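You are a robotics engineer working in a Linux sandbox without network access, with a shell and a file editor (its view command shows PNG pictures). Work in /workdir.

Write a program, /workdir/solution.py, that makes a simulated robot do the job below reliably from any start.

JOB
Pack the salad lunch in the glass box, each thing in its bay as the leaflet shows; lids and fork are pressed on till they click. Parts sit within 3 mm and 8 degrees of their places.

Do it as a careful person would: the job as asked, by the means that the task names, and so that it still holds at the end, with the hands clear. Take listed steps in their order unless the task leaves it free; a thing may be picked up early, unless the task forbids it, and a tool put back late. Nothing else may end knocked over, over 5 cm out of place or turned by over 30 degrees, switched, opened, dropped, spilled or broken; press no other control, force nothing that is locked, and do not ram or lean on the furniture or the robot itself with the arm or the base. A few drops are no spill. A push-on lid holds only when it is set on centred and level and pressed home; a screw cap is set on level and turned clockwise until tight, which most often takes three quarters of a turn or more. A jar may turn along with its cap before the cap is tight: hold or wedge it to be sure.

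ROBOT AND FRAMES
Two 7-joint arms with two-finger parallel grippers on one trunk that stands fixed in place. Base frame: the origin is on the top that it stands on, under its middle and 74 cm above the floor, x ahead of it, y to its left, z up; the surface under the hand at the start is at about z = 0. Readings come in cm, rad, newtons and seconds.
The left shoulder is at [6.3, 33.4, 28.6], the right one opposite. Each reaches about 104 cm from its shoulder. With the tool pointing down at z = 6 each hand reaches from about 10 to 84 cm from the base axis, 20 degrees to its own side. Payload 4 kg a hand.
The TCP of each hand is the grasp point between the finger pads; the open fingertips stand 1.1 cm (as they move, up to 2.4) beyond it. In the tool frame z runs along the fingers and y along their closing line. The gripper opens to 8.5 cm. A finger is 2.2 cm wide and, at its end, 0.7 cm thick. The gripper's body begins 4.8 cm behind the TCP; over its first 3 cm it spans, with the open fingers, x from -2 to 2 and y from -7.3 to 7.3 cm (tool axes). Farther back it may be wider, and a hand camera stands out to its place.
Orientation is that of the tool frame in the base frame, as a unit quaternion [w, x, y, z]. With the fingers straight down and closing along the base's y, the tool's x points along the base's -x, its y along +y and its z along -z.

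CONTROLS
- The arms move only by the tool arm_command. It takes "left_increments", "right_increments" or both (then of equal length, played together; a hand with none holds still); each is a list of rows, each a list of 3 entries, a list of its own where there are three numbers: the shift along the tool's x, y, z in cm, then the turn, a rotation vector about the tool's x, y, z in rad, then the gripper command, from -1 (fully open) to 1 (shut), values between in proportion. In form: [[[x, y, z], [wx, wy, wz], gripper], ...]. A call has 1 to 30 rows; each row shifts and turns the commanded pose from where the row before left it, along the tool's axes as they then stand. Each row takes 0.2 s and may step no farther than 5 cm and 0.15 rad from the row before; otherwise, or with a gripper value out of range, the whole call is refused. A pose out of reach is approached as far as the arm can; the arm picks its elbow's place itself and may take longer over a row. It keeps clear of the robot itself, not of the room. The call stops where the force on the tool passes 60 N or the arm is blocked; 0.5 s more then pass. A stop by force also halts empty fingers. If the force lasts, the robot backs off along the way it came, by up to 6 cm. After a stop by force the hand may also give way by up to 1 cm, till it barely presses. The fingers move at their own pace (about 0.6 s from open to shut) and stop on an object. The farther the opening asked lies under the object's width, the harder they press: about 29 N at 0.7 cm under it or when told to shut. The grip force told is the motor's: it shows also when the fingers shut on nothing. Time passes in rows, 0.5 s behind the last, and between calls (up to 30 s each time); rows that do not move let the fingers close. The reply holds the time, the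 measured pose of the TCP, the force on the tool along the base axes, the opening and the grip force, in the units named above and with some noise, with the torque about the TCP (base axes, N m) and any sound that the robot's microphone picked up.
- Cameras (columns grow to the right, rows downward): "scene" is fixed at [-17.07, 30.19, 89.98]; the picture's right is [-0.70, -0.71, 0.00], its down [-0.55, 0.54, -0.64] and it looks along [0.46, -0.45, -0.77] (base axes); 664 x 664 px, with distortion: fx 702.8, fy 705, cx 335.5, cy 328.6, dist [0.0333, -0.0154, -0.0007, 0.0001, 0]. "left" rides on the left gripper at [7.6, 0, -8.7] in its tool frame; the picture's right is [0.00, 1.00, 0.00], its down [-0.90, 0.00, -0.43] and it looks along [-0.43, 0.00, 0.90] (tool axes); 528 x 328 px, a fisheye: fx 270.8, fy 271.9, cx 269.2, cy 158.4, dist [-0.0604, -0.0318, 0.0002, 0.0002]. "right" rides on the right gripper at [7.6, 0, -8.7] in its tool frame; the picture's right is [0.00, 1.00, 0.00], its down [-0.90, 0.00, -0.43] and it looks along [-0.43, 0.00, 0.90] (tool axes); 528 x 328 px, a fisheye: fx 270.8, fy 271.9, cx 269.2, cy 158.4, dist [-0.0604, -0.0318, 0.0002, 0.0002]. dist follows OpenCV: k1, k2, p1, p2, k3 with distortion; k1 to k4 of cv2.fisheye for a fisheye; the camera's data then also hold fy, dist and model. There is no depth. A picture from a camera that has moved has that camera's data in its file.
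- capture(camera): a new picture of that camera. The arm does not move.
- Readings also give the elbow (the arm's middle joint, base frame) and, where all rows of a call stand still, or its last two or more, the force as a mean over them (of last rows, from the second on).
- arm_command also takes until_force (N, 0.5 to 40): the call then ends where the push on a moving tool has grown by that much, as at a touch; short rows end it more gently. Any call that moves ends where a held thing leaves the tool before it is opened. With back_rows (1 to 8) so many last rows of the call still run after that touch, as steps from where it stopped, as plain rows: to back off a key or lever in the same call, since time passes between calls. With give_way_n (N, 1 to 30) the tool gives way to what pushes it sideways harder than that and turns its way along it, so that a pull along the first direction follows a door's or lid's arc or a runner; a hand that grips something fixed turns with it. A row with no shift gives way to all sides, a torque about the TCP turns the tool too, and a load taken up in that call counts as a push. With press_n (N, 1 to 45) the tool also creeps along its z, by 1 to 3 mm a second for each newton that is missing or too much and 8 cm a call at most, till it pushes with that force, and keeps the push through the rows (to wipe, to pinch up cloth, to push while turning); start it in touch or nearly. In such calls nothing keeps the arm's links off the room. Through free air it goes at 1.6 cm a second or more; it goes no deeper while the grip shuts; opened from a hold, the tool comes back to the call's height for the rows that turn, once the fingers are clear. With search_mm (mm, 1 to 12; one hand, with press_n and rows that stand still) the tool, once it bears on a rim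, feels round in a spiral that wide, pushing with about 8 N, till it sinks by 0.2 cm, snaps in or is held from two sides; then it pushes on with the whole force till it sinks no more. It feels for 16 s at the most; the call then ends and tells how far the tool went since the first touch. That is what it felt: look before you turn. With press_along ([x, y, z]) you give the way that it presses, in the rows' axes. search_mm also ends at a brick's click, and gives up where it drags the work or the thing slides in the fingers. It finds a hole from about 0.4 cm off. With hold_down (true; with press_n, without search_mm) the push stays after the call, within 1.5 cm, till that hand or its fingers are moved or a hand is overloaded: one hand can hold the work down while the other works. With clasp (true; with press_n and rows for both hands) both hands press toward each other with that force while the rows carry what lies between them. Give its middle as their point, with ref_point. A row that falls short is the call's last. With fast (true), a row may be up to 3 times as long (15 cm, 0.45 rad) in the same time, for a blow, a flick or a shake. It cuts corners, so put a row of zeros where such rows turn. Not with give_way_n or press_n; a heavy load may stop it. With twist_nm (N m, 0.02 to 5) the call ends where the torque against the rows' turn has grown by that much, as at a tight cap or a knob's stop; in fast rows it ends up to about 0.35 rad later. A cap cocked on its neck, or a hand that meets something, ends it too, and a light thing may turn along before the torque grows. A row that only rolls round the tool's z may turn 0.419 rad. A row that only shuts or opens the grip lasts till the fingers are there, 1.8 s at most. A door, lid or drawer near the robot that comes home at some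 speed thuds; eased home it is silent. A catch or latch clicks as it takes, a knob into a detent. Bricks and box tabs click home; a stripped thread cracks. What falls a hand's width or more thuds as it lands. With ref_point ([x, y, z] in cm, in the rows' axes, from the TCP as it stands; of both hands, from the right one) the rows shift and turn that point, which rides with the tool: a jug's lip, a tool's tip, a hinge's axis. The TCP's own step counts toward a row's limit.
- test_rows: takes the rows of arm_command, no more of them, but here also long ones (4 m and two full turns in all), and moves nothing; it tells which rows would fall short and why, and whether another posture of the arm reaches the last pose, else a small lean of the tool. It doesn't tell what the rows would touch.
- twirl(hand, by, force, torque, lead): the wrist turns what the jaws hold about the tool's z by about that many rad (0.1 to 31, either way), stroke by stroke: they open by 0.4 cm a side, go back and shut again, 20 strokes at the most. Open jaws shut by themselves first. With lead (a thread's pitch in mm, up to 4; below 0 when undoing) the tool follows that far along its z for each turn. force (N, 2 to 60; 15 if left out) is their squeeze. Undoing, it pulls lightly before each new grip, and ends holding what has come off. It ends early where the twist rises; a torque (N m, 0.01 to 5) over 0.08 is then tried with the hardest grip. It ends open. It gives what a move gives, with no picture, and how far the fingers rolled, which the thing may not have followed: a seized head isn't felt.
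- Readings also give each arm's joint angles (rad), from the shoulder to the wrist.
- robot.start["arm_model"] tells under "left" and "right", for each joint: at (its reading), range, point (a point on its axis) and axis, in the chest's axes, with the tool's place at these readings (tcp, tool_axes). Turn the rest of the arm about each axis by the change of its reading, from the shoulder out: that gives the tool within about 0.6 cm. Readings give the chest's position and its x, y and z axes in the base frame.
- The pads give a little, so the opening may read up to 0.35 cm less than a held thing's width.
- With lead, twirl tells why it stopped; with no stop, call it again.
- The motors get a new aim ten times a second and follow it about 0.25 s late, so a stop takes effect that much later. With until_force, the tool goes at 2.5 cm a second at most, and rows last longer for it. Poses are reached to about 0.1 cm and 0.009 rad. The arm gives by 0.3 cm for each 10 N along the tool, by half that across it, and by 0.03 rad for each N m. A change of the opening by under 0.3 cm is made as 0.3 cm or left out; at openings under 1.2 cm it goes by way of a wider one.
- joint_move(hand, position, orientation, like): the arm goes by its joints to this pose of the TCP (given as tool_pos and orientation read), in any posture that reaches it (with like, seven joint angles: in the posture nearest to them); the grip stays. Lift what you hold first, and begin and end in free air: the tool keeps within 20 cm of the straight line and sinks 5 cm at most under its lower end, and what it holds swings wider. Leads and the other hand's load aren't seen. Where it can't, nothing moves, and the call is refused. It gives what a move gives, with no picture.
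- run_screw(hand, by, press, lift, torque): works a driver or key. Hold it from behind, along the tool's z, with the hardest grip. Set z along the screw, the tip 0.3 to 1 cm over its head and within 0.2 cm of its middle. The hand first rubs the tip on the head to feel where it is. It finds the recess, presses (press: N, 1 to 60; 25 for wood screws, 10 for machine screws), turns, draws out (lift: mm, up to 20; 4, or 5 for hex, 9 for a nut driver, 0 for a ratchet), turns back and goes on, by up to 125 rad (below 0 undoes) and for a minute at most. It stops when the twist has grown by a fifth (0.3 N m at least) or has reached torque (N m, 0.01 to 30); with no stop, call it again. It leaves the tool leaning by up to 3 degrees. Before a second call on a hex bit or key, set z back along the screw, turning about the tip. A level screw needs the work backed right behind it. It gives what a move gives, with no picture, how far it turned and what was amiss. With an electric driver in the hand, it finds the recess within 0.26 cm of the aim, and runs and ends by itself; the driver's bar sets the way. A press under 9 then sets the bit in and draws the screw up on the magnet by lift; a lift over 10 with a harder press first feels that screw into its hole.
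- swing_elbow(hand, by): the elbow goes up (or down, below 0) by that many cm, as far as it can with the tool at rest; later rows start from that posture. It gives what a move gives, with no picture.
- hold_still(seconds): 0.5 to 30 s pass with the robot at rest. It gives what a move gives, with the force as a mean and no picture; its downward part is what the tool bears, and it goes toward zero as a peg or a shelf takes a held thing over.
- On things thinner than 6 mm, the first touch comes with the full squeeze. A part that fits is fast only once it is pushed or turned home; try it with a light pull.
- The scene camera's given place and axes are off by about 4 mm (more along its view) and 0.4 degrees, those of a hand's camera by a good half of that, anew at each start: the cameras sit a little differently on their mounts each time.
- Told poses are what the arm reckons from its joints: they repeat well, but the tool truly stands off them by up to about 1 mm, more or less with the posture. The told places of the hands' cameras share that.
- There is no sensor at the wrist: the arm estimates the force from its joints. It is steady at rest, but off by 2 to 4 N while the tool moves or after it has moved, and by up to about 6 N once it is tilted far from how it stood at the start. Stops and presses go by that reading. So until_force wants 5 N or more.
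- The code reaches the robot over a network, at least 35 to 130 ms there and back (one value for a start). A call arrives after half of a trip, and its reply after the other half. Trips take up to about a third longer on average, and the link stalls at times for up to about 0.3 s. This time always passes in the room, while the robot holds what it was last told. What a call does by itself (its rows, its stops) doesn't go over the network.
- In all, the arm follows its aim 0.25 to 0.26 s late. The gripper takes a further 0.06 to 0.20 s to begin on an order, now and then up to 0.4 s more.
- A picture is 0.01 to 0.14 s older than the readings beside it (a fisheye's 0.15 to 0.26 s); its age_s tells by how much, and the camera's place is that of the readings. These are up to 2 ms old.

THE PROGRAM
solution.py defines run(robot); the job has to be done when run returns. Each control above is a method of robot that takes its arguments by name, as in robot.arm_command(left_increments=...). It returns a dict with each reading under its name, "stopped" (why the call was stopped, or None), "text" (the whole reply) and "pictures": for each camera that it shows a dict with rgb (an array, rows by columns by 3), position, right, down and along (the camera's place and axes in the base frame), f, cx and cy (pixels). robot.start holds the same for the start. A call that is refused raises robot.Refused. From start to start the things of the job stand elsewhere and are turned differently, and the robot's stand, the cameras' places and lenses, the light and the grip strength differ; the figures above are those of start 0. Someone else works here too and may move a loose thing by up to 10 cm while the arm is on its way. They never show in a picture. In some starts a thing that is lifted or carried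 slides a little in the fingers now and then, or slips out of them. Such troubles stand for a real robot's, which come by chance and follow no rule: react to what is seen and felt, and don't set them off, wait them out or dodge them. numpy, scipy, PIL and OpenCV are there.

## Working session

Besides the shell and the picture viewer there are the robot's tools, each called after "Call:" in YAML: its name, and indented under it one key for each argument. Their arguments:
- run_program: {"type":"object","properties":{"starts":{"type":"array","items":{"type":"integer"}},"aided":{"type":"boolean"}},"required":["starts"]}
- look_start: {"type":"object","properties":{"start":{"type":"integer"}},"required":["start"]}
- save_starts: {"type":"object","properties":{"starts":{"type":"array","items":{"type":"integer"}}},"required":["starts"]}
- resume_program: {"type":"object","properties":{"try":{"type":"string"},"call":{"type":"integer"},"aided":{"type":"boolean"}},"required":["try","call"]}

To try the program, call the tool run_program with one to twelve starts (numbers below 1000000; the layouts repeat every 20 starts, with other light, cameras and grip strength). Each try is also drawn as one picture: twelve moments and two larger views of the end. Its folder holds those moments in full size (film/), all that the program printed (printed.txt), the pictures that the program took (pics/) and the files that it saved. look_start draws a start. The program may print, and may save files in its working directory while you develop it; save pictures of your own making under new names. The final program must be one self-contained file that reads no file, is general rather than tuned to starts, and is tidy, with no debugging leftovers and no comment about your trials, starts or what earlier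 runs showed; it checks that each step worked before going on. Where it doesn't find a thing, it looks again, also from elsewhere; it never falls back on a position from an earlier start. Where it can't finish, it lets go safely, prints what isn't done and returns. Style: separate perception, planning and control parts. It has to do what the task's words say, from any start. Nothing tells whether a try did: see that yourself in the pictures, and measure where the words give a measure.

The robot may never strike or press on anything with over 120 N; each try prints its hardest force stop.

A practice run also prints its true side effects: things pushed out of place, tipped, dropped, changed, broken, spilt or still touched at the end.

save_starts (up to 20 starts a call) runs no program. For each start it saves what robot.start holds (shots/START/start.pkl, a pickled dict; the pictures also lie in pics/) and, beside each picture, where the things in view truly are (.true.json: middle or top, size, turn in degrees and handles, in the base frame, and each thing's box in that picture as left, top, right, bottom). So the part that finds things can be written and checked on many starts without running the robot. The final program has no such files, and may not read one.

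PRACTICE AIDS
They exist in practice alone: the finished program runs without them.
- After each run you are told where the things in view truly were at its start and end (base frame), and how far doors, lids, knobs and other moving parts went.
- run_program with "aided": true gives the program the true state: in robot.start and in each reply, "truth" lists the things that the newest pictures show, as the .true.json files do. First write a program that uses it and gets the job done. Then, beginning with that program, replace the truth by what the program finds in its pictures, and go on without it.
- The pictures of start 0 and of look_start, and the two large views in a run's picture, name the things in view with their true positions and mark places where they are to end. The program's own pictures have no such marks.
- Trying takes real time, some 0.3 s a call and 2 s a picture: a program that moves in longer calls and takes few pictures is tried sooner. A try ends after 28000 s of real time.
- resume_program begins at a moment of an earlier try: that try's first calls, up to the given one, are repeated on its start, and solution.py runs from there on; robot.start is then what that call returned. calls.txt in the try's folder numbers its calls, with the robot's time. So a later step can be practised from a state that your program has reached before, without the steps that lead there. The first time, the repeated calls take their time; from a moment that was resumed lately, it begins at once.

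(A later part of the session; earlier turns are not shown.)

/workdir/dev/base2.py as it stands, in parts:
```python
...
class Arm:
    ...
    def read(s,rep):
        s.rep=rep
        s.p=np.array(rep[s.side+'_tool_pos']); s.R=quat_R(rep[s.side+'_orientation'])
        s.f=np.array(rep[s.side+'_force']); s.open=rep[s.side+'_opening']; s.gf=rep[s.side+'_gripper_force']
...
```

```bash
cd /workdir; D=$(ls -d runs/*_start0 | tail -1); grep -E "^[GT] " $D/printed.txt | grep -v "^G \[6.7\]" | cut -c1-150
```

```text
G [5.2] 1.1 (5.24, 0.1) (5.24, 0.2) None None
G [5.4] 1.1 (5.43, 0.0) (5.43, 0.1) None None
G [5.3] 1.2 (5.32, 0.1) (5.32, 0.0) None None
G [5.0] 1.1 (5.04, 0.1) (5.04, 0.0) None None
G [5.7] 1.0 (5.72, 0.1) (5.72, 0.0) None None
G [5.4] 0.9 (5.43, 0.0) (5.43, 0.1) None None
G [5.7] 1.0 (5.72, 0.1) (5.72, 0.1) None None
G [5.4] 1.3 (5.43, 0.1) (5.43, 0.1) None None
G [5.1] 1.4 (5.12, 0.0) (5.12, 0.0) None None
G [5.8] 1.2 (5.84, 0.1) (5.84, 0.0) None None
G [5.2] 1.2 (5.24, 0.1) (5.24, 0.0) None None
G [6.0] 1.1 (6.04, 0.0) (6.04, 0.2) None None
G [5.2] 1.0 (5.24, 0.0) (5.24, 0.0) None None
G [6.3, 5.9, 5.55, 5.2] 1.6 (5.2, 0.1) (5.2, 0.1) None None
G [5.7, 5.7] 1.3 (5.72, 0.1) (5.72, 0.1) None None
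G [5.4, 5.4] 1.1 (5.4, 0.1) (5.4, 0.0) None None
G [5.2, 5.2] 1.2 (5.2, 0.1) (5.2, 0.0) None None
G [5.2, 5.2, 5.2, 5.2, 5.2] 1.9 (5.2, 0.1) (5.2, 0.0) None None
G [5.2] 1.1 (5.49, 4.4) (5.49, 5.1) None None
G [5.4] 1.0 (5.49, 1.8) (5.49, 1.6) None None
G [5.3] 1.1 (5.49, 1.5) (5.49, 2.2) None None
G [5.0] 1.0 (5.43, 10.9) (5.43, 10.9) None None
G [5.7] 1.0 (5.72, 0.1) (5.72, 0.0) None None
G [5.4] 1.4 (5.49, 0.7) (5.49, 1.0) None None
G [5.7] 1.0 (5.76, 0.1) (5.76, 0.0) None None
G [5.4] 1.3 (5.49, 0.4) (5.49, 0.4) None None
G [5.1] 1.1 (5.43, 9.3) (5.43, 9.9) None None
G [5.8] 1.0 (5.84, 0.1) (5.84, 0.2) None None
G [5.2] 1.1 (5.49, 4.3) (5.49, 4.5) None None
G [6.0] 1.0 (6.01, 0.0) (6.01, 0.2) None None
G [5.2] 1.0 (5.49, 5.3) (5.49, 5.6) None None
G [6.3, 5.9, 5.55, 5.2] 1.6 (5.49, 7.5) (5.49, 7.0) None None
G [5.7, 5.7] 1.2 (5.76, 0.1) (5.76, 0.2) None None
G [5.4, 5.4] 1.1 (5.49, 0.5) (5.49, 0.5) None None
G [5.2, 5.2] 1.2 (5.49, 5.2) (5.49, 5.5) None None
G [5.2, 5.2, 5.2, 5.2, 5.2] 2.3 (5.43, 7.0) (5.43, 6.5) None None
T right (8.1, -23.4) 9.8 ['...yy', '...yy', '...yy']
T right (-0.4, -22.3) 12.5 ['..yyy', '..yyy', '..yyy']
T right (13.6, -25) 11.0 ['...yY', '...yy', '...yy']
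T right (18.1, -34.6) 12.2 ['..YYY', '..YYY', '..YYY']
T right (8.4, -16.3) 16.9 ['..yyy', '..yyy', '..yyy']
T right (18.1, -18.5) 18.9 ['.yyYY', '.yyyy', '.yyYY']
T left (8.1, -23.4) 9.8 ['.yyyy', '...yy', '..yyy']
T left (-0.4, -22.3) 12.5 ['yyyyy', '.yyyy', 'yyyyy']
T left (13.6, -25) 11.0 ['yyyyy', '..yyy', '.yyyy']
T left (18.1, -34.6) 12.2 ['YYY..', '..y..', '.YY..']
T left (8.4, -16.3) 16.9 ['yyyyy', 'yyyyy', 'yyyyy']
T left (18.1, -18.5) 18.9 ['yyyYY', 'yyyyy', 'Yyyyy']
```

```bash
mkdir -p /workdir/dev/parts; cd /workdir/dev/parts; cat > 10_geometry.py <<'E'
"""Pack the salad lunch: dividers, food, pots, pot lids, box lid and fork, as the leaflet shows.

Lengths are in cm, angles in rad, forces in N. A pose is a 4 x 4 matrix. The frame of a thing has
its origin under its middle, x along its length and z up.
"""
import itertools
import math
from collections import namedtuple

import cv2
import numpy as np
from scipy.ndimage import gaussian_filter1d, map_coordinates
from scipy.spatial.transform import Rotation

# =============================================================================================
# Geometry
# =============================================================================================

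UP = np.array([0.0, 0.0, 1.0])
DEG = math.pi / 180


def unit(v):
    return v / (np.linalg.norm(v, axis=-1, keepdims=True) + 1e-12)


def rotation(vector):
    return cv2.Rodrigues(np.asarray(vector, float))[0]


def rotation_vector(matrix):
    return Rotation.from_matrix(matrix).as_rotvec()


def about_y(angle):
    c, s = math.cos(angle), math.sin(angle)
    return np.array([[c, 0, s], [0, 1, 0], [-s, 0, c]])


def about_z(angle):
    c, s = math.cos(angle), math.sin(angle)
    return np.array([[c, -s, 0], [s, c, 0], [0, 0, 1]])


def frame(place=(0, 0, 0), axes=None):
    pose = np.eye(4)
    pose[:3, 3] = place
    if axes is not None:
        pose[:3, :3] = axes
    return pose


def level(x, y, z, yaw=0.0):
    return frame((x, y, z), about_z(yaw))


def inverse(pose):
    return frame(-pose[:3, :3].T @ pose[:3, 3], pose[:3, :3].T)


def transform(pose, points):
    return np.asarray(points, float) @ pose[:3, :3].T + pose[:3, 3]


def shifted(pose, shift):
    return frame(pose[:3, 3] + shift, pose[:3, :3])


def nudged(pose, step):
    """The pose moved by a shift and a rotation vector, both in its own axes."""
    return pose @ frame(step[:3], rotation(step[3:]))


def difference(start, end):
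    """The step that nudges start to end."""
    relative = inverse(start) @ end
    return np.r_[relative[:3, 3], rotation_vector(relative[:3, :3])]


def yaw_of(pose):
    return math.atan2(pose[1, 0], pose[0, 0])


def tilt_of(pose):
    return math.acos(np.clip(pose[2, 2], -1, 1))


def wrapped(angle, period=2 * math.pi):
    return (angle + period / 2) % period - period / 2


def tool_axes(yaw, lean=0.0):
    """Fingers down; the camera looks toward yaw, and lean tips the fingers that way too."""
    return about_z(yaw) @ about_y(math.pi - lean)


def rounded_outline(length, width, radius, z, centre=0.0, steps=6):
    """The corners of a rounded rectangle, anticlockwise."""
    points = []
    for quarter, (sx, sy) in enumerate(((1, 1), (-1, 1), (-1, -1), (1, -1))):
        for angle in (quarter + np.linspace(0, 1, steps if radius else 1)) * math.pi / 2:
            points.append((centre + sx * (length / 2 - radius) + radius * math.cos(angle),
                           sy * (width / 2 - radius) + radius * math.sin(angle), z))
    return np.array(points)


def oval_outline(length, width, z, centre=0.0, power=2.0, steps=48):
    """The corners of an ellipse, or with a higher power of a more square oval, anticlockwise."""
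    angles = np.arange(steps) * 2 * math.pi / steps
    c, s = np.cos(angles), np.sin(angles)
    reach = (abs(c) ** power + abs(s) ** power) ** (-1 / power)
    return np.c_[centre + length / 2 * c * reach, width / 2 * s * reach, np.full(steps, z)]


class Solid:
    """A block with rounded upright edges, given by its middle and its size."""

    def __init__(self, pose, size, radius=0.0):
        self.pose, self.size, self.radius = pose, np.asarray(size, float), radius

    def placed(self, pose):
        return Solid(pose @ self.pose, self.size, self.radius)

    def distance(self, points):
        beyond = abs((points - self.pose[:3, 3]) @ self.pose[:3, :3]) - self.size / 2
        x, y, z = beyond[..., 0] + self.radius, beyond[..., 1] + self.radius, beyond[..., 2]
        side = (np.hypot(np.maximum(x, 0), np.maximum(y, 0)) + np.minimum(np.maximum(x, y), 0)
                - self.radius)
        return np.hypot(np.maximum(side, 0), np.maximum(z, 0)) + np.minimum(np.maximum(side, z), 0)

    def corners(self):
        rings = [rounded_outline(*self.size[:2], self.radius, side * self.size[2] / 2, steps=3)
                 for side in (-1, 1)]
        points = np.vstack(rings + [(ring + np.roll(ring, 1, 0)) / 2 for ring in rings])
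        return transform(self.pose, points)


def block(length, width, bottom, top, radius=0.0, x=0.0, y=0.0):
    return Solid(frame((x, y, (bottom + top) / 2)), (length, width, top - bottom), radius)


def gap(points, radii, solids):
    """The least distance between balls and solids."""
    if not len(solids):
        return math.inf
    return min(float((solid.distance(points) - radii).min()) for solid in solids)

E
cat > 40_robotmodel.py <<'E'

# =============================================================================================
# Planning: the robot's shape and reach
# =============================================================================================

SIDES = ("left", "right")
OUTWARD = {"left": 1, "right": -1}
SHOULDERS = {side: np.array([6.0, 33.0 * sign, 28.6]) for side, sign in OUTWARD.items()}
UPPER_ARM, FOREARM, WRIST_TO_TCP = 42.1, 31.4, 30.95
WRIST_REACH = (24.9, 72.7)
JOINT_LIMITS = np.array([2.9, 2.1, 2.9, 2.53, 2.9, 1.97, 2.9])
SWIVELS = (0.0, 0.35, -0.35, 0.7, -0.7)
FULLY_OPEN = 8.5
CAMERA_MOUNT = frame((7.56, 0, -8.73), about_y(-25.45 * DEG) @ about_z(math.pi / 2))

TABLE = [block(400, 400, -20, 0)]
MAST = [block(5, 5, 0, 110, 2.5), block(10, 10, 0, 7, 5), block(20, 8, 6, 11, 2, x=-1)]
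COLUMNS = {side: block(9.6, 9.6, 0, 33, 4.8, *SHOULDERS[side][:2]) for side in SIDES}

Posture = namedtuple("Posture", "joints elbow wrist strain")


def joint_signs(side):
    sign = OUTWARD[side]
    return np.array([-sign, 1, sign, 1, sign, 1, sign])


def solve_posture(side, tool, swivel):
    """The joint angles for a tool pose, with the elbow swivelled from straight up, or None."""
    shoulder, wrist = SHOULDERS[side], tool[:3, 3] - WRIST_TO_TCP * tool[:3, 2]
    span = np.linalg.norm(wrist - shoulder)
    if not WRIST_REACH[0] <= span <= WRIST_REACH[1]:
        return None
    line = (wrist - shoulder) / span
    along = (UPPER_ARM ** 2 - FOREARM ** 2 + span ** 2) / (2 * span)
    upward = unit(UP - line[2] * line)
    outward = math.cos(swivel) * upward + math.sin(swivel) * np.cross(line, upward)
    elbow = shoulder + along * line + math.sqrt(UPPER_ARM ** 2 - along ** 2) * outward
    upper = (elbow - shoulder) / UPPER_ARM
    ahead = math.copysign(1, upper[:2] @ line[:2])
    angles = [math.atan2(ahead * upper[1], ahead * upper[0]), ahead * math.acos(min(upper[2], 1))]
    axes = about_z(angles[0]) @ about_y(angles[1])
    for link in (wrist - elbow, tool[:3, 2]):
        x, y, z = axes.T @ link
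        angles += [math.atan2(y, x), math.atan2(math.hypot(x, y), z)]
        axes = axes @ about_z(angles[-2]) @ about_y(angles[-1])
    x, y, _ = -axes.T @ tool[:3, 0]
    joints = np.array(angles + [math.atan2(y, x)]) * joint_signs(side)
    if (abs(joints) > JOINT_LIMITS).any() or joints[5] < 0.25:
        return None
    strain = (abs(swivel) + 2 * max(abs(joints[6]) - 2.5, 0) + 0.2 * max(span - 70.5, 0)
              + 0.2 * max(26.5 - span, 0) + max(0.5 - joints[5], 0))
    return Posture(joints, elbow, wrist, strain)


def posture_at(side, joints):
    """The tool pose and the posture for joint angles."""
    angles = joints * joint_signs(side)
    axes, points = np.eye(3), [SHOULDERS[side]]
    for index, length in enumerate((UPPER_ARM, FOREARM, WRIST_TO_TCP)):
        axes = axes @ about_z(angles[2 * index]) @ about_y(angles[2 * index + 1])
        points.append(points[-1] + length * axes[:, 2])
    tool = frame(points[3], axes @ about_z(angles[6] + math.pi))
    return tool, Posture(joints, points[1], points[2], 0.0)


def arm_balls(side, posture):
    share = np.linspace(0, 1, 9)[:, None]
    upper = SHOULDERS[side] + share * (posture.elbow - SHOULDERS[side])
    return np.vstack([upper, posture.elbow + share * (posture.wrist - posture.elbow)])


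def tip_reach(opening):
    """How far the fingertips stand beyond the TCP."""
    return math.sqrt(5.75 ** 2 - (opening / 2 - 0.57) ** 2) - 3.3


def finger_points(opening):
    """Points on the surface of both fingers, in the tool frame."""
    sections = [(0.0, 1.1, 0.7), (0.5, 1.1, 0.95), (1.0, 1.1, 1.25), (1.7, 1.1, 1.3),
                (2.4, 1.1, 1.3), (3.1, 1.1, 1.3), (3.8, 1.3, 1.4), (4.4, 1.9, 2.6), (5.1, 2.0, 3.05)]
    tip = tip_reach(opening)
    return np.array([(x * half, side * (opening / 2 + y * thick), tip - back)
                     for back, half, thick in sections for side in (-1, 1)
                     for x in (-1, -0.5, 0, 0.5, 1) for y in (0, 0.5, 1)])


def hand_balls():
    """Balls (x, y, z, radius) that cover the hand behind its fingers, in the tool frame."""
    balls = [(0, y, -5.8, 1.9) for y in (-5.2, -3, 3, 5.2)] + [(0, y, -8, 2.2) for y in (-4.5, 4.5)]
    balls += [(0, 0, z, 3.9) for z in (-10, -13)] + [(0, 0, z, 4.6) for z in range(-17, -32, -4)]
    balls += [(8.4, 0, -10.4, 3.2), (5, 0, -12.5, 2.2)] + [(5.5, y, -16, 2.6) for y in (-3, 0, 3)]
    return np.array(balls, float)


HAND_BALLS = hand_balls()
E
cd /workdir; python3 - <<'E'
import pickle,numpy as np
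exec(open('dev/parts/10_geometry.py').read()); exec(open('dev/parts/40_robotmodel.py').read())
np.set_printoptions(precision=4,suppress=True)
for s in range(6):
    st=pickle.load(open(f'shots/{s}/start.pkl','rb'))
    for side in SIDES:
        q=st[side+'_orientation']; T=frame(st[side+'_tool_pos'],Rotation.from_quat(q[1:]+q[:1]).as_matrix()); p=st['pictures'][side]
        C=frame(p['position'],np.array([p['right'],p['down'],p['along']]).T)
        print(difference(T@CAMERA_MOUNT,C), difference(T,posture_at(side,np.array(st[side+'_joint angles']))[0]), p['f'],p['dist'])
print([round(tip_reach(w),2) for w in (8.5,5.5,2,0)])
E
```

```text
[0.     0.     0.     0.0007 0.0023 0.0004] [-0.0962  0.2106 -0.0706  0.0002 -0.0007 -0.0007] 270.8 [-0.0604 -0.0318  0.0002  0.0002]
[ 0.035   0.0762  0.0141  0.0014  0.0027 -0.    ] [ 1.1988  0.084  -0.5495 -0.0008  0.0011 -0.0017] 270.8 [-0.0604 -0.0318  0.0002  0.0002]
[ 0.0073 -0.0318 -0.0263 -0.0003 -0.0003 -0.0017] [-0.7446 -0.1153  0.33   -0.      0.0009 -0.0023] 270.8 [-0.0604 -0.0318  0.0002  0.0002]
[ 0.02    0.0132 -0.0104  0.0012  0.     -0.0005] [-1.5439 -0.0339  0.6977 -0.0017  0.0012  0.0011] 270.8 [-0.0604 -0.0318  0.0002  0.0002]
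[ 0.01    0.018   0.0029 -0.0026  0.0014 -0.001 ] [-1.5318  0.3048  0.7362 -0.0004  0.002  -0.0015] 270.8 [-0.0604 -0.0318  0.0002  0.0002]
[-0.0453 -0.0502 -0.0571 -0.004   0.0019 -0.0023] [-0.347   0.0193  0.0578  0.0006 -0.0012 -0.0013] 270.8 [-0.0604 -0.0318  0.0002  0.0002]
[-0.02   -0.0224  0.0004 -0.0008  0.0003  0.0002] [-1.2178 -0.2753  0.6626 -0.0009 -0.0022  0.0018] 270.8 [-0.0604 -0.0318  0.0002  0.0002]
[-0.0349  0.0133  0.0009 -0.0014 -0.0008 -0.0008] [-0.6949  0.1081  0.2251 -0.0002 -0.0009 -0.0011] 270.8 [-0.0604 -0.0318  0.0002  0.0002]
[ 0.     -0.0269 -0.0022 -0.0007 -0.0021  0.0006] [-0.5195  0.0077  0.062  -0.      0.0021  0.0022] 270.8 [-0.0604 -0.0318  0.0002  0.0002]
[-0.0752 -0.0111 -0.116  -0.0017 -0.0013 -0.0014] [-1.0625 -0.0208  0.5     0.0006  0.0005  0.0002] 270.8 [-0.0604 -0.0318  0.0002  0.0002]
[-0.0025 -0.0086  0.018  -0.0009  0.0017 -0.0015] [-0.8082 -0.1556  0.314  -0.0009  0.0005 -0.0012] 270.8 [-0.0604 -0.0318  0.0002  0.0002]
[ 0.0125  0.0713 -0.0103 -0.0002  0.0003 -0.0016] [-1.4536  0.0315  0.7089  0.001  -0.0004 -0.0002] 270.8 [-0.0604 -0.0318  0.0002  0.0002]
[1.12, 2.02, 2.43, 2.42]
```

```bash
cd /workdir; ls; ls dev dev/parts runs; cat dev/parts/10_geometry.py; cat dev/parts/40_robotmodel.py
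```

```text
dev
pics
runs
shots
solution.py
start0
tab.py
dev:
ba0.py
base.py
base2.py
cal0L.npy
cal0L5.npy
e1.py
e2.py
e3.py
e4.py
e5.py
e6.py
e7.py
g.py
leaf.py
m1.py
mont.py
panels.pkl
parts

dev/parts:
10_geometry.py
40_robotmodel.py

runs:
002_start1
003_start0
004_start0
005_start0
006_start0
007_start0
008_start0
009_start0
010_start0
"""Pack the salad lunch: dividers, food, pots, pot lids, box lid and fork, as the leaflet shows.

Lengths are in cm, angles in rad, forces in N. A pose is a 4 x 4 matrix. The frame of a thing has
its origin under its middle, x along its length and z up.
"""
import itertools
import math
from collections import namedtuple

import cv2
import numpy as np
from scipy.ndimage import gaussian_filter1d, map_coordinates
from scipy.spatial.transform import Rotation

# =============================================================================================
# Geometry
# =============================================================================================

UP = np.array([0.0, 0.0, 1.0])
DEG = math.pi / 180


def unit(v):
    return v / (np.linalg.norm(v, axis=-1, keepdims=True) + 1e-12)


def rotation(vector):
    return cv2.Rodrigues(np.asarray(vector, float))[0]


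def rotation_vector(matrix):
    return Rotation.from_matrix(matrix).as_rotvec()


def about_y(angle):
    c, s = math.cos(angle), math.sin(angle)
    return np.array([[c, 0, s], [0, 1, 0], [-s, 0, c]])


def about_z(angle):
    c, s = math.cos(angle), math.sin(angle)
    return np.array([[c, -s, 0], [s, c, 0], [0, 0, 1]])


def frame(place=(0, 0, 0), axes=None):
    pose = np.eye(4)
    pose[:3, 3] = place
    if axes is not None:
        pose[:3, :3] = axes
    return pose


def level(x, y, z, yaw=0.0):
    return frame((x, y, z), about_z(yaw))


def inverse(pose):
    return frame(-pose[:3, :3].T @ pose[:3, 3], pose[:3, :3].T)


def transform(pose, points):
    return np.asarray(points, float) @ pose[:3, :3].T + pose[:3, 3]


def shifted(pose, shift):
    return frame(pose[:3, 3] + shift, pose[:3, :3])


def nudged(pose, step):
    """The pose moved by a shift and a rotation vector, both in its own axes."""
    return pose @ frame(step[:3], rotation(step[3:]))


def difference(start, end):
    """The step that nudges start to end."""
    relative = inverse(start) @ end
    return np.r_[relative[:3, 3], rotation_vector(relative[:3, :3])]


def yaw_of(pose):
    return math.atan2(pose[1, 0], pose[0, 0])


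def tilt_of(pose):
    return math.acos(np.clip(pose[2, 2], -1, 1))


def wrapped(angle, period=2 * math.pi):
    return (angle + period / 2) % period - period / 2


def tool_axes(yaw, lean=0.0):
    """Fingers down; the camera looks toward yaw, and lean tips the fingers that way too."""
    return about_z(yaw) @ about_y(math.pi - lean)


def rounded_outline(length, width, radius, z, centre=0.0, steps=6):
    """The corners of a rounded rectangle, anticlockwise."""
    points = []
    for quarter, (sx, sy) in enumerate(((1, 1), (-1, 1), (-1, -1), (1, -1))):
        for angle in (quarter + np.linspace(0, 1, steps if radius else 1)) * math.pi / 2:
            points.append((centre + sx * (length / 2 - radius) + radius * math.cos(angle),
                           sy * (width / 2 - radius) + radius * math.sin(angle), z))
    return np.array(points)


def oval_outline(length, width, z, centre=0.0, power=2.0, steps=48):
    """The corners of an ellipse, or with a higher power of a more square oval, anticlockwise."""
    angles = np.arange(steps) * 2 * math.pi / steps
    c, s = np.cos(angles), np.sin(angles)
    reach = (abs(c) ** power + abs(s) ** power) ** (-1 / power)
    return np.c_[centre + length / 2 * c * reach, width / 2 * s * reach, np.full(steps, z)]


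class Solid:
    """A block with rounded upright edges, given by its middle and its size."""

    def __init__(self, pose, size, radius=0.0):
        self.pose, self.size, self.radius = pose, np.asarray(size, float), radius

    def placed(self, pose):
        return Solid(pose @ self.pose, self.size, self.radius)

    def distance(self, points):
        beyond = abs((points - self.pose[:3, 3]) @ self.pose[:3, :3]) - self.size / 2
        x, y, z = beyond[..., 0] + self.radius, beyond[..., 1] + self.radius, beyond[..., 2]
        side = (np.hypot(np.maximum(x, 0), np.maximum(y, 0)) + np.minimum(np.maximum(x, y), 0)
                - self.radius)
        return np.hypot(np.maximum(side, 0), np.maximum(z, 0)) + np.minimum(np.maximum(side, z), 0)

    def corners(self):
        rings = [rounded_outline(*self.size[:2], self.radius, side * self.size[2] / 2, steps=3)
                 for side in (-1, 1)]
        points = np.vstack(rings + [(ring + np.roll(ring, 1, 0)) / 2 for ring in rings])
        return transform(self.pose, points)


def block(length, width, bottom, top, radius=0.0, x=0.0, y=0.0):
    return Solid(frame((x, y, (bottom + top) / 2)), (length, width, top - bottom), radius)


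def gap(points, radii, solids):
    """The least distance between balls and solids."""
    if not len(solids):
        return math.inf
    return min(float((solid.distance(points) - radii).min()) for solid in solids)


# =============================================================================================
# Planning: the robot's shape and reach
# =============================================================================================

SIDES = ("left", "right")
OUTWARD = {"left": 1, "right": -1}
SHOULDERS = {side: np.array([6.0, 33.0 * sign, 28.6]) for side, sign in OUTWARD.items()}
UPPER_ARM, FOREARM, WRIST_TO_TCP = 42.1, 31.4, 30.95
WRIST_REACH = (24.9, 72.7)
JOINT_LIMITS = np.array([2.9, 2.1, 2.9, 2.53, 2.9, 1.97, 2.9])
SWIVELS = (0.0, 0.35, -0.35, 0.7, -0.7)
FULLY_OPEN = 8.5
CAMERA_MOUNT = frame((7.56, 0, -8.73), about_y(-25.45 * DEG) @ about_z(math.pi / 2))

TABLE = [block(400, 400, -20, 0)]
MAST = [block(5, 5, 0, 110, 2.5), block(10, 10, 0, 7, 5), block(20, 8, 6, 11, 2, x=-1)]
COLUMNS = {side: block(9.6, 9.6, 0, 33, 4.8, *SHOULDERS[side][:2]) for side in SIDES}

Posture = namedtuple("Posture", "joints elbow wrist strain")


def joint_signs(side):
    sign = OUTWARD[side]
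    return np.array([-sign, 1, sign, 1, sign, 1, sign])


def solve_posture(side, tool, swivel):
    """The joint angles for a tool pose, with the elbow swivelled from straight up, or None."""
    shoulder, wrist = SHOULDERS[side], tool[:3, 3] - WRIST_TO_TCP * tool[:3, 2]
    span = np.linalg.norm(wrist - shoulder)
    if not WRIST_REACH[0] <= span <= WRIST_REACH[1]:
        return None
    line = (wrist - shoulder) / span
    along = (UPPER_ARM ** 2 - FOREARM ** 2 + span ** 2) / (2 * span)
    upward = unit(UP - line[2] * line)
    outward = math.cos(swivel) * upward + math.sin(swivel) * np.cross(line, upward)
    elbow = shoulder + along * line + math.sqrt(UPPER_ARM ** 2 - along ** 2) * outward
    upper = (elbow - shoulder) / UPPER_ARM
    ahead = math.copysign(1, upper[:2] @ line[:2])
    angles = [math.atan2(ahead * upper[1], ahead * upper[0]), ahead * math.acos(min(upper[2], 1))]
    axes = about_z(angles[0]) @ about_y(angles[1])
    for link in (wrist - elbow, tool[:3, 2]):
        x, y, z = axes.T @ link
        angles += [math.atan2(y, x), math.atan2(math.hypot(x, y), z)]
        axes = axes @ about_z(angles[-2]) @ about_y(angles[-1])
    x, y, _ = -axes.T @ tool[:3, 0]
    joints = np.array(angles + [math.atan2(y, x)]) * joint_signs(side)
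    if (abs(joints) > JOINT_LIMITS).any() or joints[5] < 0.25:
        return None
    strain = (abs(swivel) + 2 * max(abs(joints[6]) - 2.5, 0) + 0.2 * max(span - 70.5, 0)
              + 0.2 * max(26.5 - span, 0) + max(0.5 - joints[5], 0))
    return Posture(joints, elbow, wrist, strain)


def posture_at(side, joints):
    """The tool pose and the posture for joint angles."""
    angles = joints * joint_signs(side)
    axes, points = np.eye(3), [SHOULDERS[side]]
    for index, length in enumerate((UPPER_ARM, FOREARM, WRIST_TO_TCP)):
        axes = axes @ about_z(angles[2 * index]) @ about_y(angles[2 * index + 1])
        points.append(points[-1] + length * axes[:, 2])
    tool = frame(points[3], axes @ about_z(angles[6] + math.pi))
    return tool, Posture(joints, points[1], points[2], 0.0)


def arm_balls(side, posture):
    share = np.linspace(0, 1, 9)[:, None]
    upper = SHOULDERS[side] + share * (posture.elbow - SHOULDERS[side])
    return np.vstack([upper, posture.elbow + share * (posture.wrist - posture.elbow)])


def tip_reach(opening):
    """How far the fingertips stand beyond the TCP."""
    return math.sqrt(5.75 ** 2 - (opening / 2 - 0.57) ** 2) - 3.3


def finger_points(opening):
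    """Points on the surface of both fingers, in the tool frame."""
    sections = [(0.0, 1.1, 0.7), (0.5, 1.1, 0.95), (1.0, 1.1, 1.25), (1.7, 1.1, 1.3),
                (2.4, 1.1, 1.3), (3.1, 1.1, 1.3), (3.8, 1.3, 1.4), (4.4, 1.9, 2.6), (5.1, 2.0, 3.05)]
    tip = tip_reach(opening)
    return np.array([(x * half, side * (opening / 2 + y * thick), tip - back)
                     for back, half, thick in sections for side in (-1, 1)
                     for x in (-1, -0.5, 0, 0.5, 1) for y in (0, 0.5, 1)])


def hand_balls():
    """Balls (x, y, z, radius) that cover the hand behind its fingers, in the tool frame."""
    balls = [(0, y, -5.8, 1.9) for y in (-5.2, -3, 3, 5.2)] + [(0, y, -8, 2.2) for y in (-4.5, 4.5)]
    balls += [(0, 0, z, 3.9) for z in (-10, -13)] + [(0, 0, z, 4.6) for z in range(-17, -32, -4)]
    balls += [(8.4, 0, -10.4, 3.2), (5, 0, -12.5, 2.2)] + [(5.5, y, -16, 2.6) for y in (-3, 0, 3)]
    return np.array(balls, float)


HAND_BALLS = hand_balls()
```

```bash
cd /workdir; cat dev/base2.py; cat dev/g.py; cat dev/ba0.py; cat dev/mont.py; cat tab.py
```

```text
import math, pickle
import numpy as np, cv2
from scipy.spatial.transform import Rotation as Rot
np.set_printoptions(precision=3,suppress=True,linewidth=200)
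def quat_R(q): return Rot.from_quat([q[1],q[2],q[3],q[0]]).as_matrix()
def rotv(v): return Rot.from_rotvec(v).as_matrix()
def logR(R): return Rot.from_matrix(R).as_rotvec()
def rz(a): return rotv([0,0,a])
DOWN=np.diag([-1.,1.,-1.])
def down(yaw_deg=0,pitch_deg=0):
    return rz(math.radians(yaw_deg))@rotv([0,-math.radians(pitch_deg),0])@DOWN
CAM=np.array([7.6,0,-8.7])
def tip(w): return 1.1+math.sqrt(5.75**2-(3.7-(8.54-w)/2)**2)-4.4
def gcmd(w): return max(-1,min(1,1-2*w/8.5))
class Arm:
    def __init__(s,robot,side):
        s.r=robot; s.side=side; s.read(robot.start); s.sync(); s.grip=gcmd(s.open) if robot.start[side+'_gripper_force']<5 else 1
    def sync(s): s.cp,s.cR=s.p.copy(),s.R.copy()
    def read(s,rep):
        s.rep=rep
        s.p=np.array(rep[s.side+'_tool_pos']); s.R=quat_R(rep[s.side+'_orientation'])
        s.f=np.array(rep[s.side+'_force']); s.open=rep[s.side+'_opening']; s.gf=rep[s.side+'_gripper_force']
    def rows(s,p,R,step=4.,turn=.14):
        p=np.array(p,float); w=logR(s.cR.T@R)
        n=max(1,math.ceil(np.linalg.norm(p-s.cp)/step),math.ceil(np.linalg.norm(w)/turn))
        out=[];Rk=s.cR
        for k in range(n):
            out.append([(Rk.T@(p-s.cp)/n).tolist(),(w/n).tolist(),s.grip]); Rk=Rk@rotv(w/n)
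        return out
    def send(s,rows,tag='',**kw):
        for i in range(0,len(rows),30):
            rep=s.r.arm_command(**{s.side+'_increments':rows[i:i+30]},**kw); s.read(rep)
            for d,w,g in rows[i:i+30]: s.cp=s.cp+s.cR@d; s.cR=s.cR@rotv(w)
            if rep['stopped']: break
        known=('time','left_','right_','chest','left joints','right joints')
        extra=[l[:150] for l in rep['text'].split('\n') if not l.startswith(known+('stops so',))]
        print(rep['time'],s.side,tag,s.p,'err',s.p-s.cp,logR(s.R@s.cR.T),'f',s.f,'open',s.open,s.gf,extra or '')
        if 'out of reach' in rep['text']: raise RuntimeError('short')
        if rep['stopped'] or 'press_n' in kw: s.sync()
        return rep
    def go(s,p,R=None,step=4.,tag='go',**kw):
        return s.send(s.rows(p,s.cR if R is None else R,step),tag,**kw)
    def width(s,w):
        s.grip=gcmd(w); return s.send([[[0,0,0],[0,0,0],s.grip]]*2,'grip %.2f'%w)
    def hold(s,t=.5):
        s.read(s.r.hold_still(seconds=t))
    def shot(s,name,cam=None,wait=True):
        if wait: s.hold()
        rep=s.r.capture(camera=cam or s.side)
        pic=rep['pictures'][cam or s.side]
        pickle.dump({'pic':pic,'truth':rep.get('truth'),'p':s.p,'R':s.R,'open':s.open},open(name+'.pkl','wb'))
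        cv2.imwrite(name+'.png',pic['rgb'][:,:,::-1])
        s.truth=rep.get('truth')
        return pic
    def over(s,p,R,z=16):
        s.go([s.cp[0],s.cp[1],z]); s.go([p[0],p[1],z],R)
    def jump(s,p,R,psi=0):
        q=ik(s.side,np.array(p,float),R,psi); x,y,z,w=Rot.from_matrix(R).as_quat()
        rep=s.r.joint_move(hand=s.side,position=[float(a) for a in p],orientation=[w,x,y,z],like=q.tolist()); s.read(rep)
        s.cp,s.cR=np.array(p,float),R
        print(rep['time'],s.side,'jump',s.p,'err',s.p-s.cp,logR(s.R@s.cR.T),'q',q,'dq',np.array(rep[s.side+'_joint angles'])-q,[l[:150] for l in rep['text'].split('\n') if not l.startswith(('time','left_','right_','chest','stops so'))])
    def over(s,p,R,z=16):
        s.go(s.cp+[0,0,max(0,z-s.cp[2])]); s.jump([p[0],p[1],z],R)
def ry(a): return rotv([0,a,0])
def ik(side,p,R,psi=0):
    sg=1 if side=='left' else -1
    S=np.array([6,33*sg,28.6]); W=p-30.95*R[:,2]; d=np.linalg.norm(W-S); u=(W-S)/d
    a=(42.1**2-31.4**2+d*d)/(2*d); h=math.sqrt(max(0,42.1**2-a*a))
    up=np.array([0,0,1.])-u[2]*u; up/=np.linalg.norm(up)
    E=S+a*u+h*(math.cos(psi)*up+math.sin(psi)*np.cross(u,up))
    e=(E-S)/42.1; fwd=np.sign(e[:2]@u[:2])
    a1=math.atan2(fwd*e[1],fwd*e[0]); a2=fwd*math.acos(e[2]); M=rz(a1)@ry(a2)
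    f=M.T@(W-E); a3=math.atan2(f[1],f[0]); a4=math.atan2(math.hypot(f[0],f[1]),f[2]); M=M@rz(a3)@ry(a4)
    t=M.T@R[:,2]; a5=math.atan2(t[1],t[0]); a6=math.acos(t[2]); M=M@rz(a5)@ry(a6)
    x=-M.T@R[:,0]; a7=math.atan2(x[1],x[0])
    return np.array([-sg*a1,a2,sg*a3,a4,sg*a5,a6,sg*a7])
def things(robot,name):
    return [t for t in robot.start['truth'] if t['name']==name]
import pickle, math, numpy as np, cv2
from scipy.spatial.transform import Rotation as Rot
from scipy.optimize import least_squares
from scipy.ndimage import map_coordinates
def rotv(v): return Rot.from_rotvec(v).as_matrix()
def rz(a): return rotv([0,0,a])
class V:
    def __init__(s,f):
        d=pickle.load(open(f,'rb')); s.d=d; p=d['pic']; s.rgb=p['rgb']
        R=np.array([p['right'],p['down'],p['along']]).T; u,_,vt=np.linalg.svd(R); s.R0=u@vt; s.t0=np.array(p['position'])
        s.f=np.array([p['f'],p['fy']]); s.c=np.array([p['cx'],p['cy']]); s.k=p['dist']; s.set(np.zeros(6))
    def set(s,c): s.R=s.R0@rotv(c[3:]); s.t=s.t0+s.R0@c[:3]
    def proj(s,P):
        q=(np.asarray(P)-s.t)@s.R; r=np.hypot(q[...,0],q[...,1])+1e-9; th=np.arctan2(r,q[...,2]); t2=th*th; k=s.k
        d=th*(1+t2*(k[0]+t2*(k[1]+t2*(k[2]+t2*k[3]))))
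        return q[...,:2]*(d/r)[...,None]*s.f+s.c
    def ray(s,uv):
        m=(np.asarray(uv,float)-s.c)/s.f; d=np.hypot(m[...,0],m[...,1])+1e-9
        T=np.linspace(0,1.3,2000);t2=T*T;k=s.k; D=T*(1+t2*(k[0]+t2*(k[1]+t2*(k[2]+t2*k[3]))))
        th=np.interp(d,D,T)
        return np.concatenate([m*(np.sin(th)/d)[...,None],np.cos(th)[...,None]],-1)@s.R.T
    def ortho(s,o,ex,ey,xr,yr,res):
        xs=np.arange(xr[0],xr[1],1/res); ys=np.arange(yr[1],yr[0],-1/res)
        P=np.array(o)+xs[None,:,None]*np.array(ex)+ys[:,None,None]*np.array(ey)
        uv=s.proj(P).astype(np.float32)
        return cv2.remap(s.rgb,uv[...,0],uv[...,1],cv2.INTER_CUBIC)
def grid(im,xr,yr,res,step=1,gain=1):
    im=np.clip(im.astype(float)*gain,0,255).astype(np.uint8); ov=im.copy()
    for x in np.arange(math.ceil(xr[0]/step)*step,xr[1],step):
        u=int(round((x-xr[0])*res)); cv2.line(ov,(u,0),(u,im.shape[0]),(255,0,255),1); cv2.putText(im,'%g'%x,(u+2,10),0,.35,(255,255,0),1); cv2.putText(ov,'%g'%x,(u+2,10),0,.35,(255,255,0),1)
    for y in np.arange(math.ceil(yr[0]/step)*step,yr[1],step):
        v=int(round((yr[1]-y)*res)); cv2.line(ov,(0,v),(im.shape[1],v),(255,0,255),1); cv2.putText(im,'%g'%y,(2,v-2),0,.35,(255,255,0),1); cv2.putText(ov,'%g'%y,(2,v-2),0,.35,(255,255,0),1)
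    return cv2.addWeighted(im,.75,ov,.25,0)
def save(f,*rows):
    rr=[]
    for r in rows:
        h=max(i.shape[0] for i in r); rr.append(np.hstack([np.pad(i,((0,h-i.shape[0]),(0,4),(0,0))) for i in r]))
    w=max(r.shape[1] for r in rr)
    cv2.imwrite(f,np.vstack([np.pad(r,((0,4),(0,w-r.shape[1]),(0,0))) for r in rr])[:,:,::-1])
def edges(v,F,P,N,w,mn):
    """P 3D pts, N outward 3D normals; F high inside"""
    uv=v.proj(P); T=v.proj(P+.02*N[1])-uv; n=np.stack([T[:,1],-T[:,0]],1); n/=np.linalg.norm(n,axis=1)[:,None]
    n*=np.sign(((v.proj(P+.02*N[0])-uv)*n).sum(1))[:,None]
    s=np.arange(-w-2,w+2.01,.25); S=uv[:,None]+s[None,:,None]*n[:,None]
    pr=map_coordinates(F,[S[...,1],S[...,0]],order=1,cval=np.nan)
    from scipy.ndimage import gaussian_filter1d
    g=-gaussian_filter1d(pr,4,axis=1,order=1,mode='nearest')*4
    g=np.nan_to_num(g[:,7:-7]); s=s[7:-7]; i=np.clip(g.argmax(1),1,len(s)-2); a=np.arange(len(i))
    y0,y1,y2=g[a,i-1],g[a,i],g[a,i+1]; off=s[i]+.25*np.clip(.5*(y0-y2)/(y0-2*y1+y2-1e-12),-1,1)
    return uv+off[:,None]*n,n,y1>mn
def rect(x0,x1,y0,y1,z,n=12):
    t=np.linspace(.08,.92,n)[:,None]; C=np.array([[x0,y0,z],[x1,y0,z],[x1,y1,z],[x0,y1,z]]); P=[];N=[];T=[]
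    for i in range(4):
        a,b=C[i],C[(i+1)%4]; d=(b-a)/np.linalg.norm(b-a); P.append(a+t*(b-a)); T.append(np.tile(d,(n,1))); N.append(np.tile([d[1],-d[0],0],(n,1)))
    return np.vstack(P),np.vstack(N),np.vstack(T)
from g import *
vs=[V('../runs/005_start0/box%d.pkl'%n) for n in range(10)]
def model(x):
    a=rect(x[3],x[4],-x[5],x[5],x[6]);b=rect(-x[4],-x[3],-x[5],x[5],x[6]); R=rz(x[2])
    P,N,T=[np.vstack(k)@R.T for k in zip(a,b)]
    return P+[x[0],x[1],0],N,T
x=np.r_[29.4,-9.6,math.radians(170),6.9,9,5.2,.1,np.zeros(6),0,0,0]
Fs=[]
for v in vs:
    I=v.rgb.astype(float); Fs.append((I[...,1]-.5*(I[...,0]+I[...,2])))
def app(v,x):
    v.set(x[7:13]); p=v.d['pic']; v.c=np.array([p['cx'],p['cy']])+x[13:15]*FREE; v.f=np.array([p['f'],p['fy']])*(1+x[15]*FREE)
for FREE in (0,1,0):
  for w in (8,5,3,2,2):
    P,N,T=model(x); M=[]
    for v,F in zip(vs,Fs): app(v,x); M.append(edges(v,F,P,(N,T),w,2.5))
    def res(x):
        P,N,T=model(x); o=[]
        for v,(uv,n,ok) in zip(vs,M): app(v,x); o.append((((v.proj(P)-uv)*n).sum(1))[ok])
        res.o=o
        return np.concatenate(o+[x[7:10]/.3*.2,x[10:13]/.004*.2,x[13:]*.001])
    x=least_squares(res,x,loss='cauchy',f_scale=.3).x
  print(np.round(x,3),math.degrees(x[2]),[(len(o),round(float(np.median(abs(o))),2)) for o in res.o])
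np.save('cal0L5.npy',x)
import sys,cv2,numpy as np
# usage: mont.py out cols scale rot files...
out,cols,sc,rot=sys.argv[1],int(sys.argv[2]),float(sys.argv[3]),int(sys.argv[4])
ims=[]
for f in sys.argv[5:]:
    im=cv2.imread(f)
    if rot: im=im[::-1,::-1].copy()
    im=cv2.resize(im,None,fx=sc,fy=sc,interpolation=cv2.INTER_CUBIC if sc>1 else cv2.INTER_AREA)
    cv2.putText(im,f.split('/')[-1][:-4],(4,14),0,.45,(255,255,0),1)
    ims.append(im)
h=max(i.shape[0] for i in ims);w=max(i.shape[1] for i in ims)
M=np.zeros((h*((len(ims)+cols-1)//cols),w*cols,3),np.uint8)
for k,i in enumerate(ims): M[k//cols*h:k//cols*h+i.shape[0],k%cols*w:k%cols*w+i.shape[1]]=i
cv2.imwrite(out,M)
import json,pickle,glob
for s in range(20):
    T={}
    for c in ('scene','left','right'):
        for t in json.load(open(f'shots/{s}/pics/000_{c}.true.json'))['things']:
            T[(t['name'],tuple(t['centre']))]=t
    st=pickle.load(open(f'shots/{s}/start.pkl','rb'))
    print('== start',s,'L',st['left_tool_pos'],'R',st['right_tool_pos'],'chest',st['chest position'],'scene',st['pictures']['scene']['position'],st['pictures']['scene']['f'],st['pictures']['scene']['rgb'].shape, 'hand',st['pictures']['left']['f'],st['pictures']['left']['model'],st['pictures']['left']['rgb'].shape, 'sh',st['arm_model']['left']['point'][0])
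    for k in sorted(T):
        t=T[k]; print('  ',t['name'],t['centre'],t['size'],t['yaw'],t['tilt'] or '',{a:b for a,b in t.items() if a not in('name','centre','size','yaw','tilt','box','foot_top_z')} or '')
```

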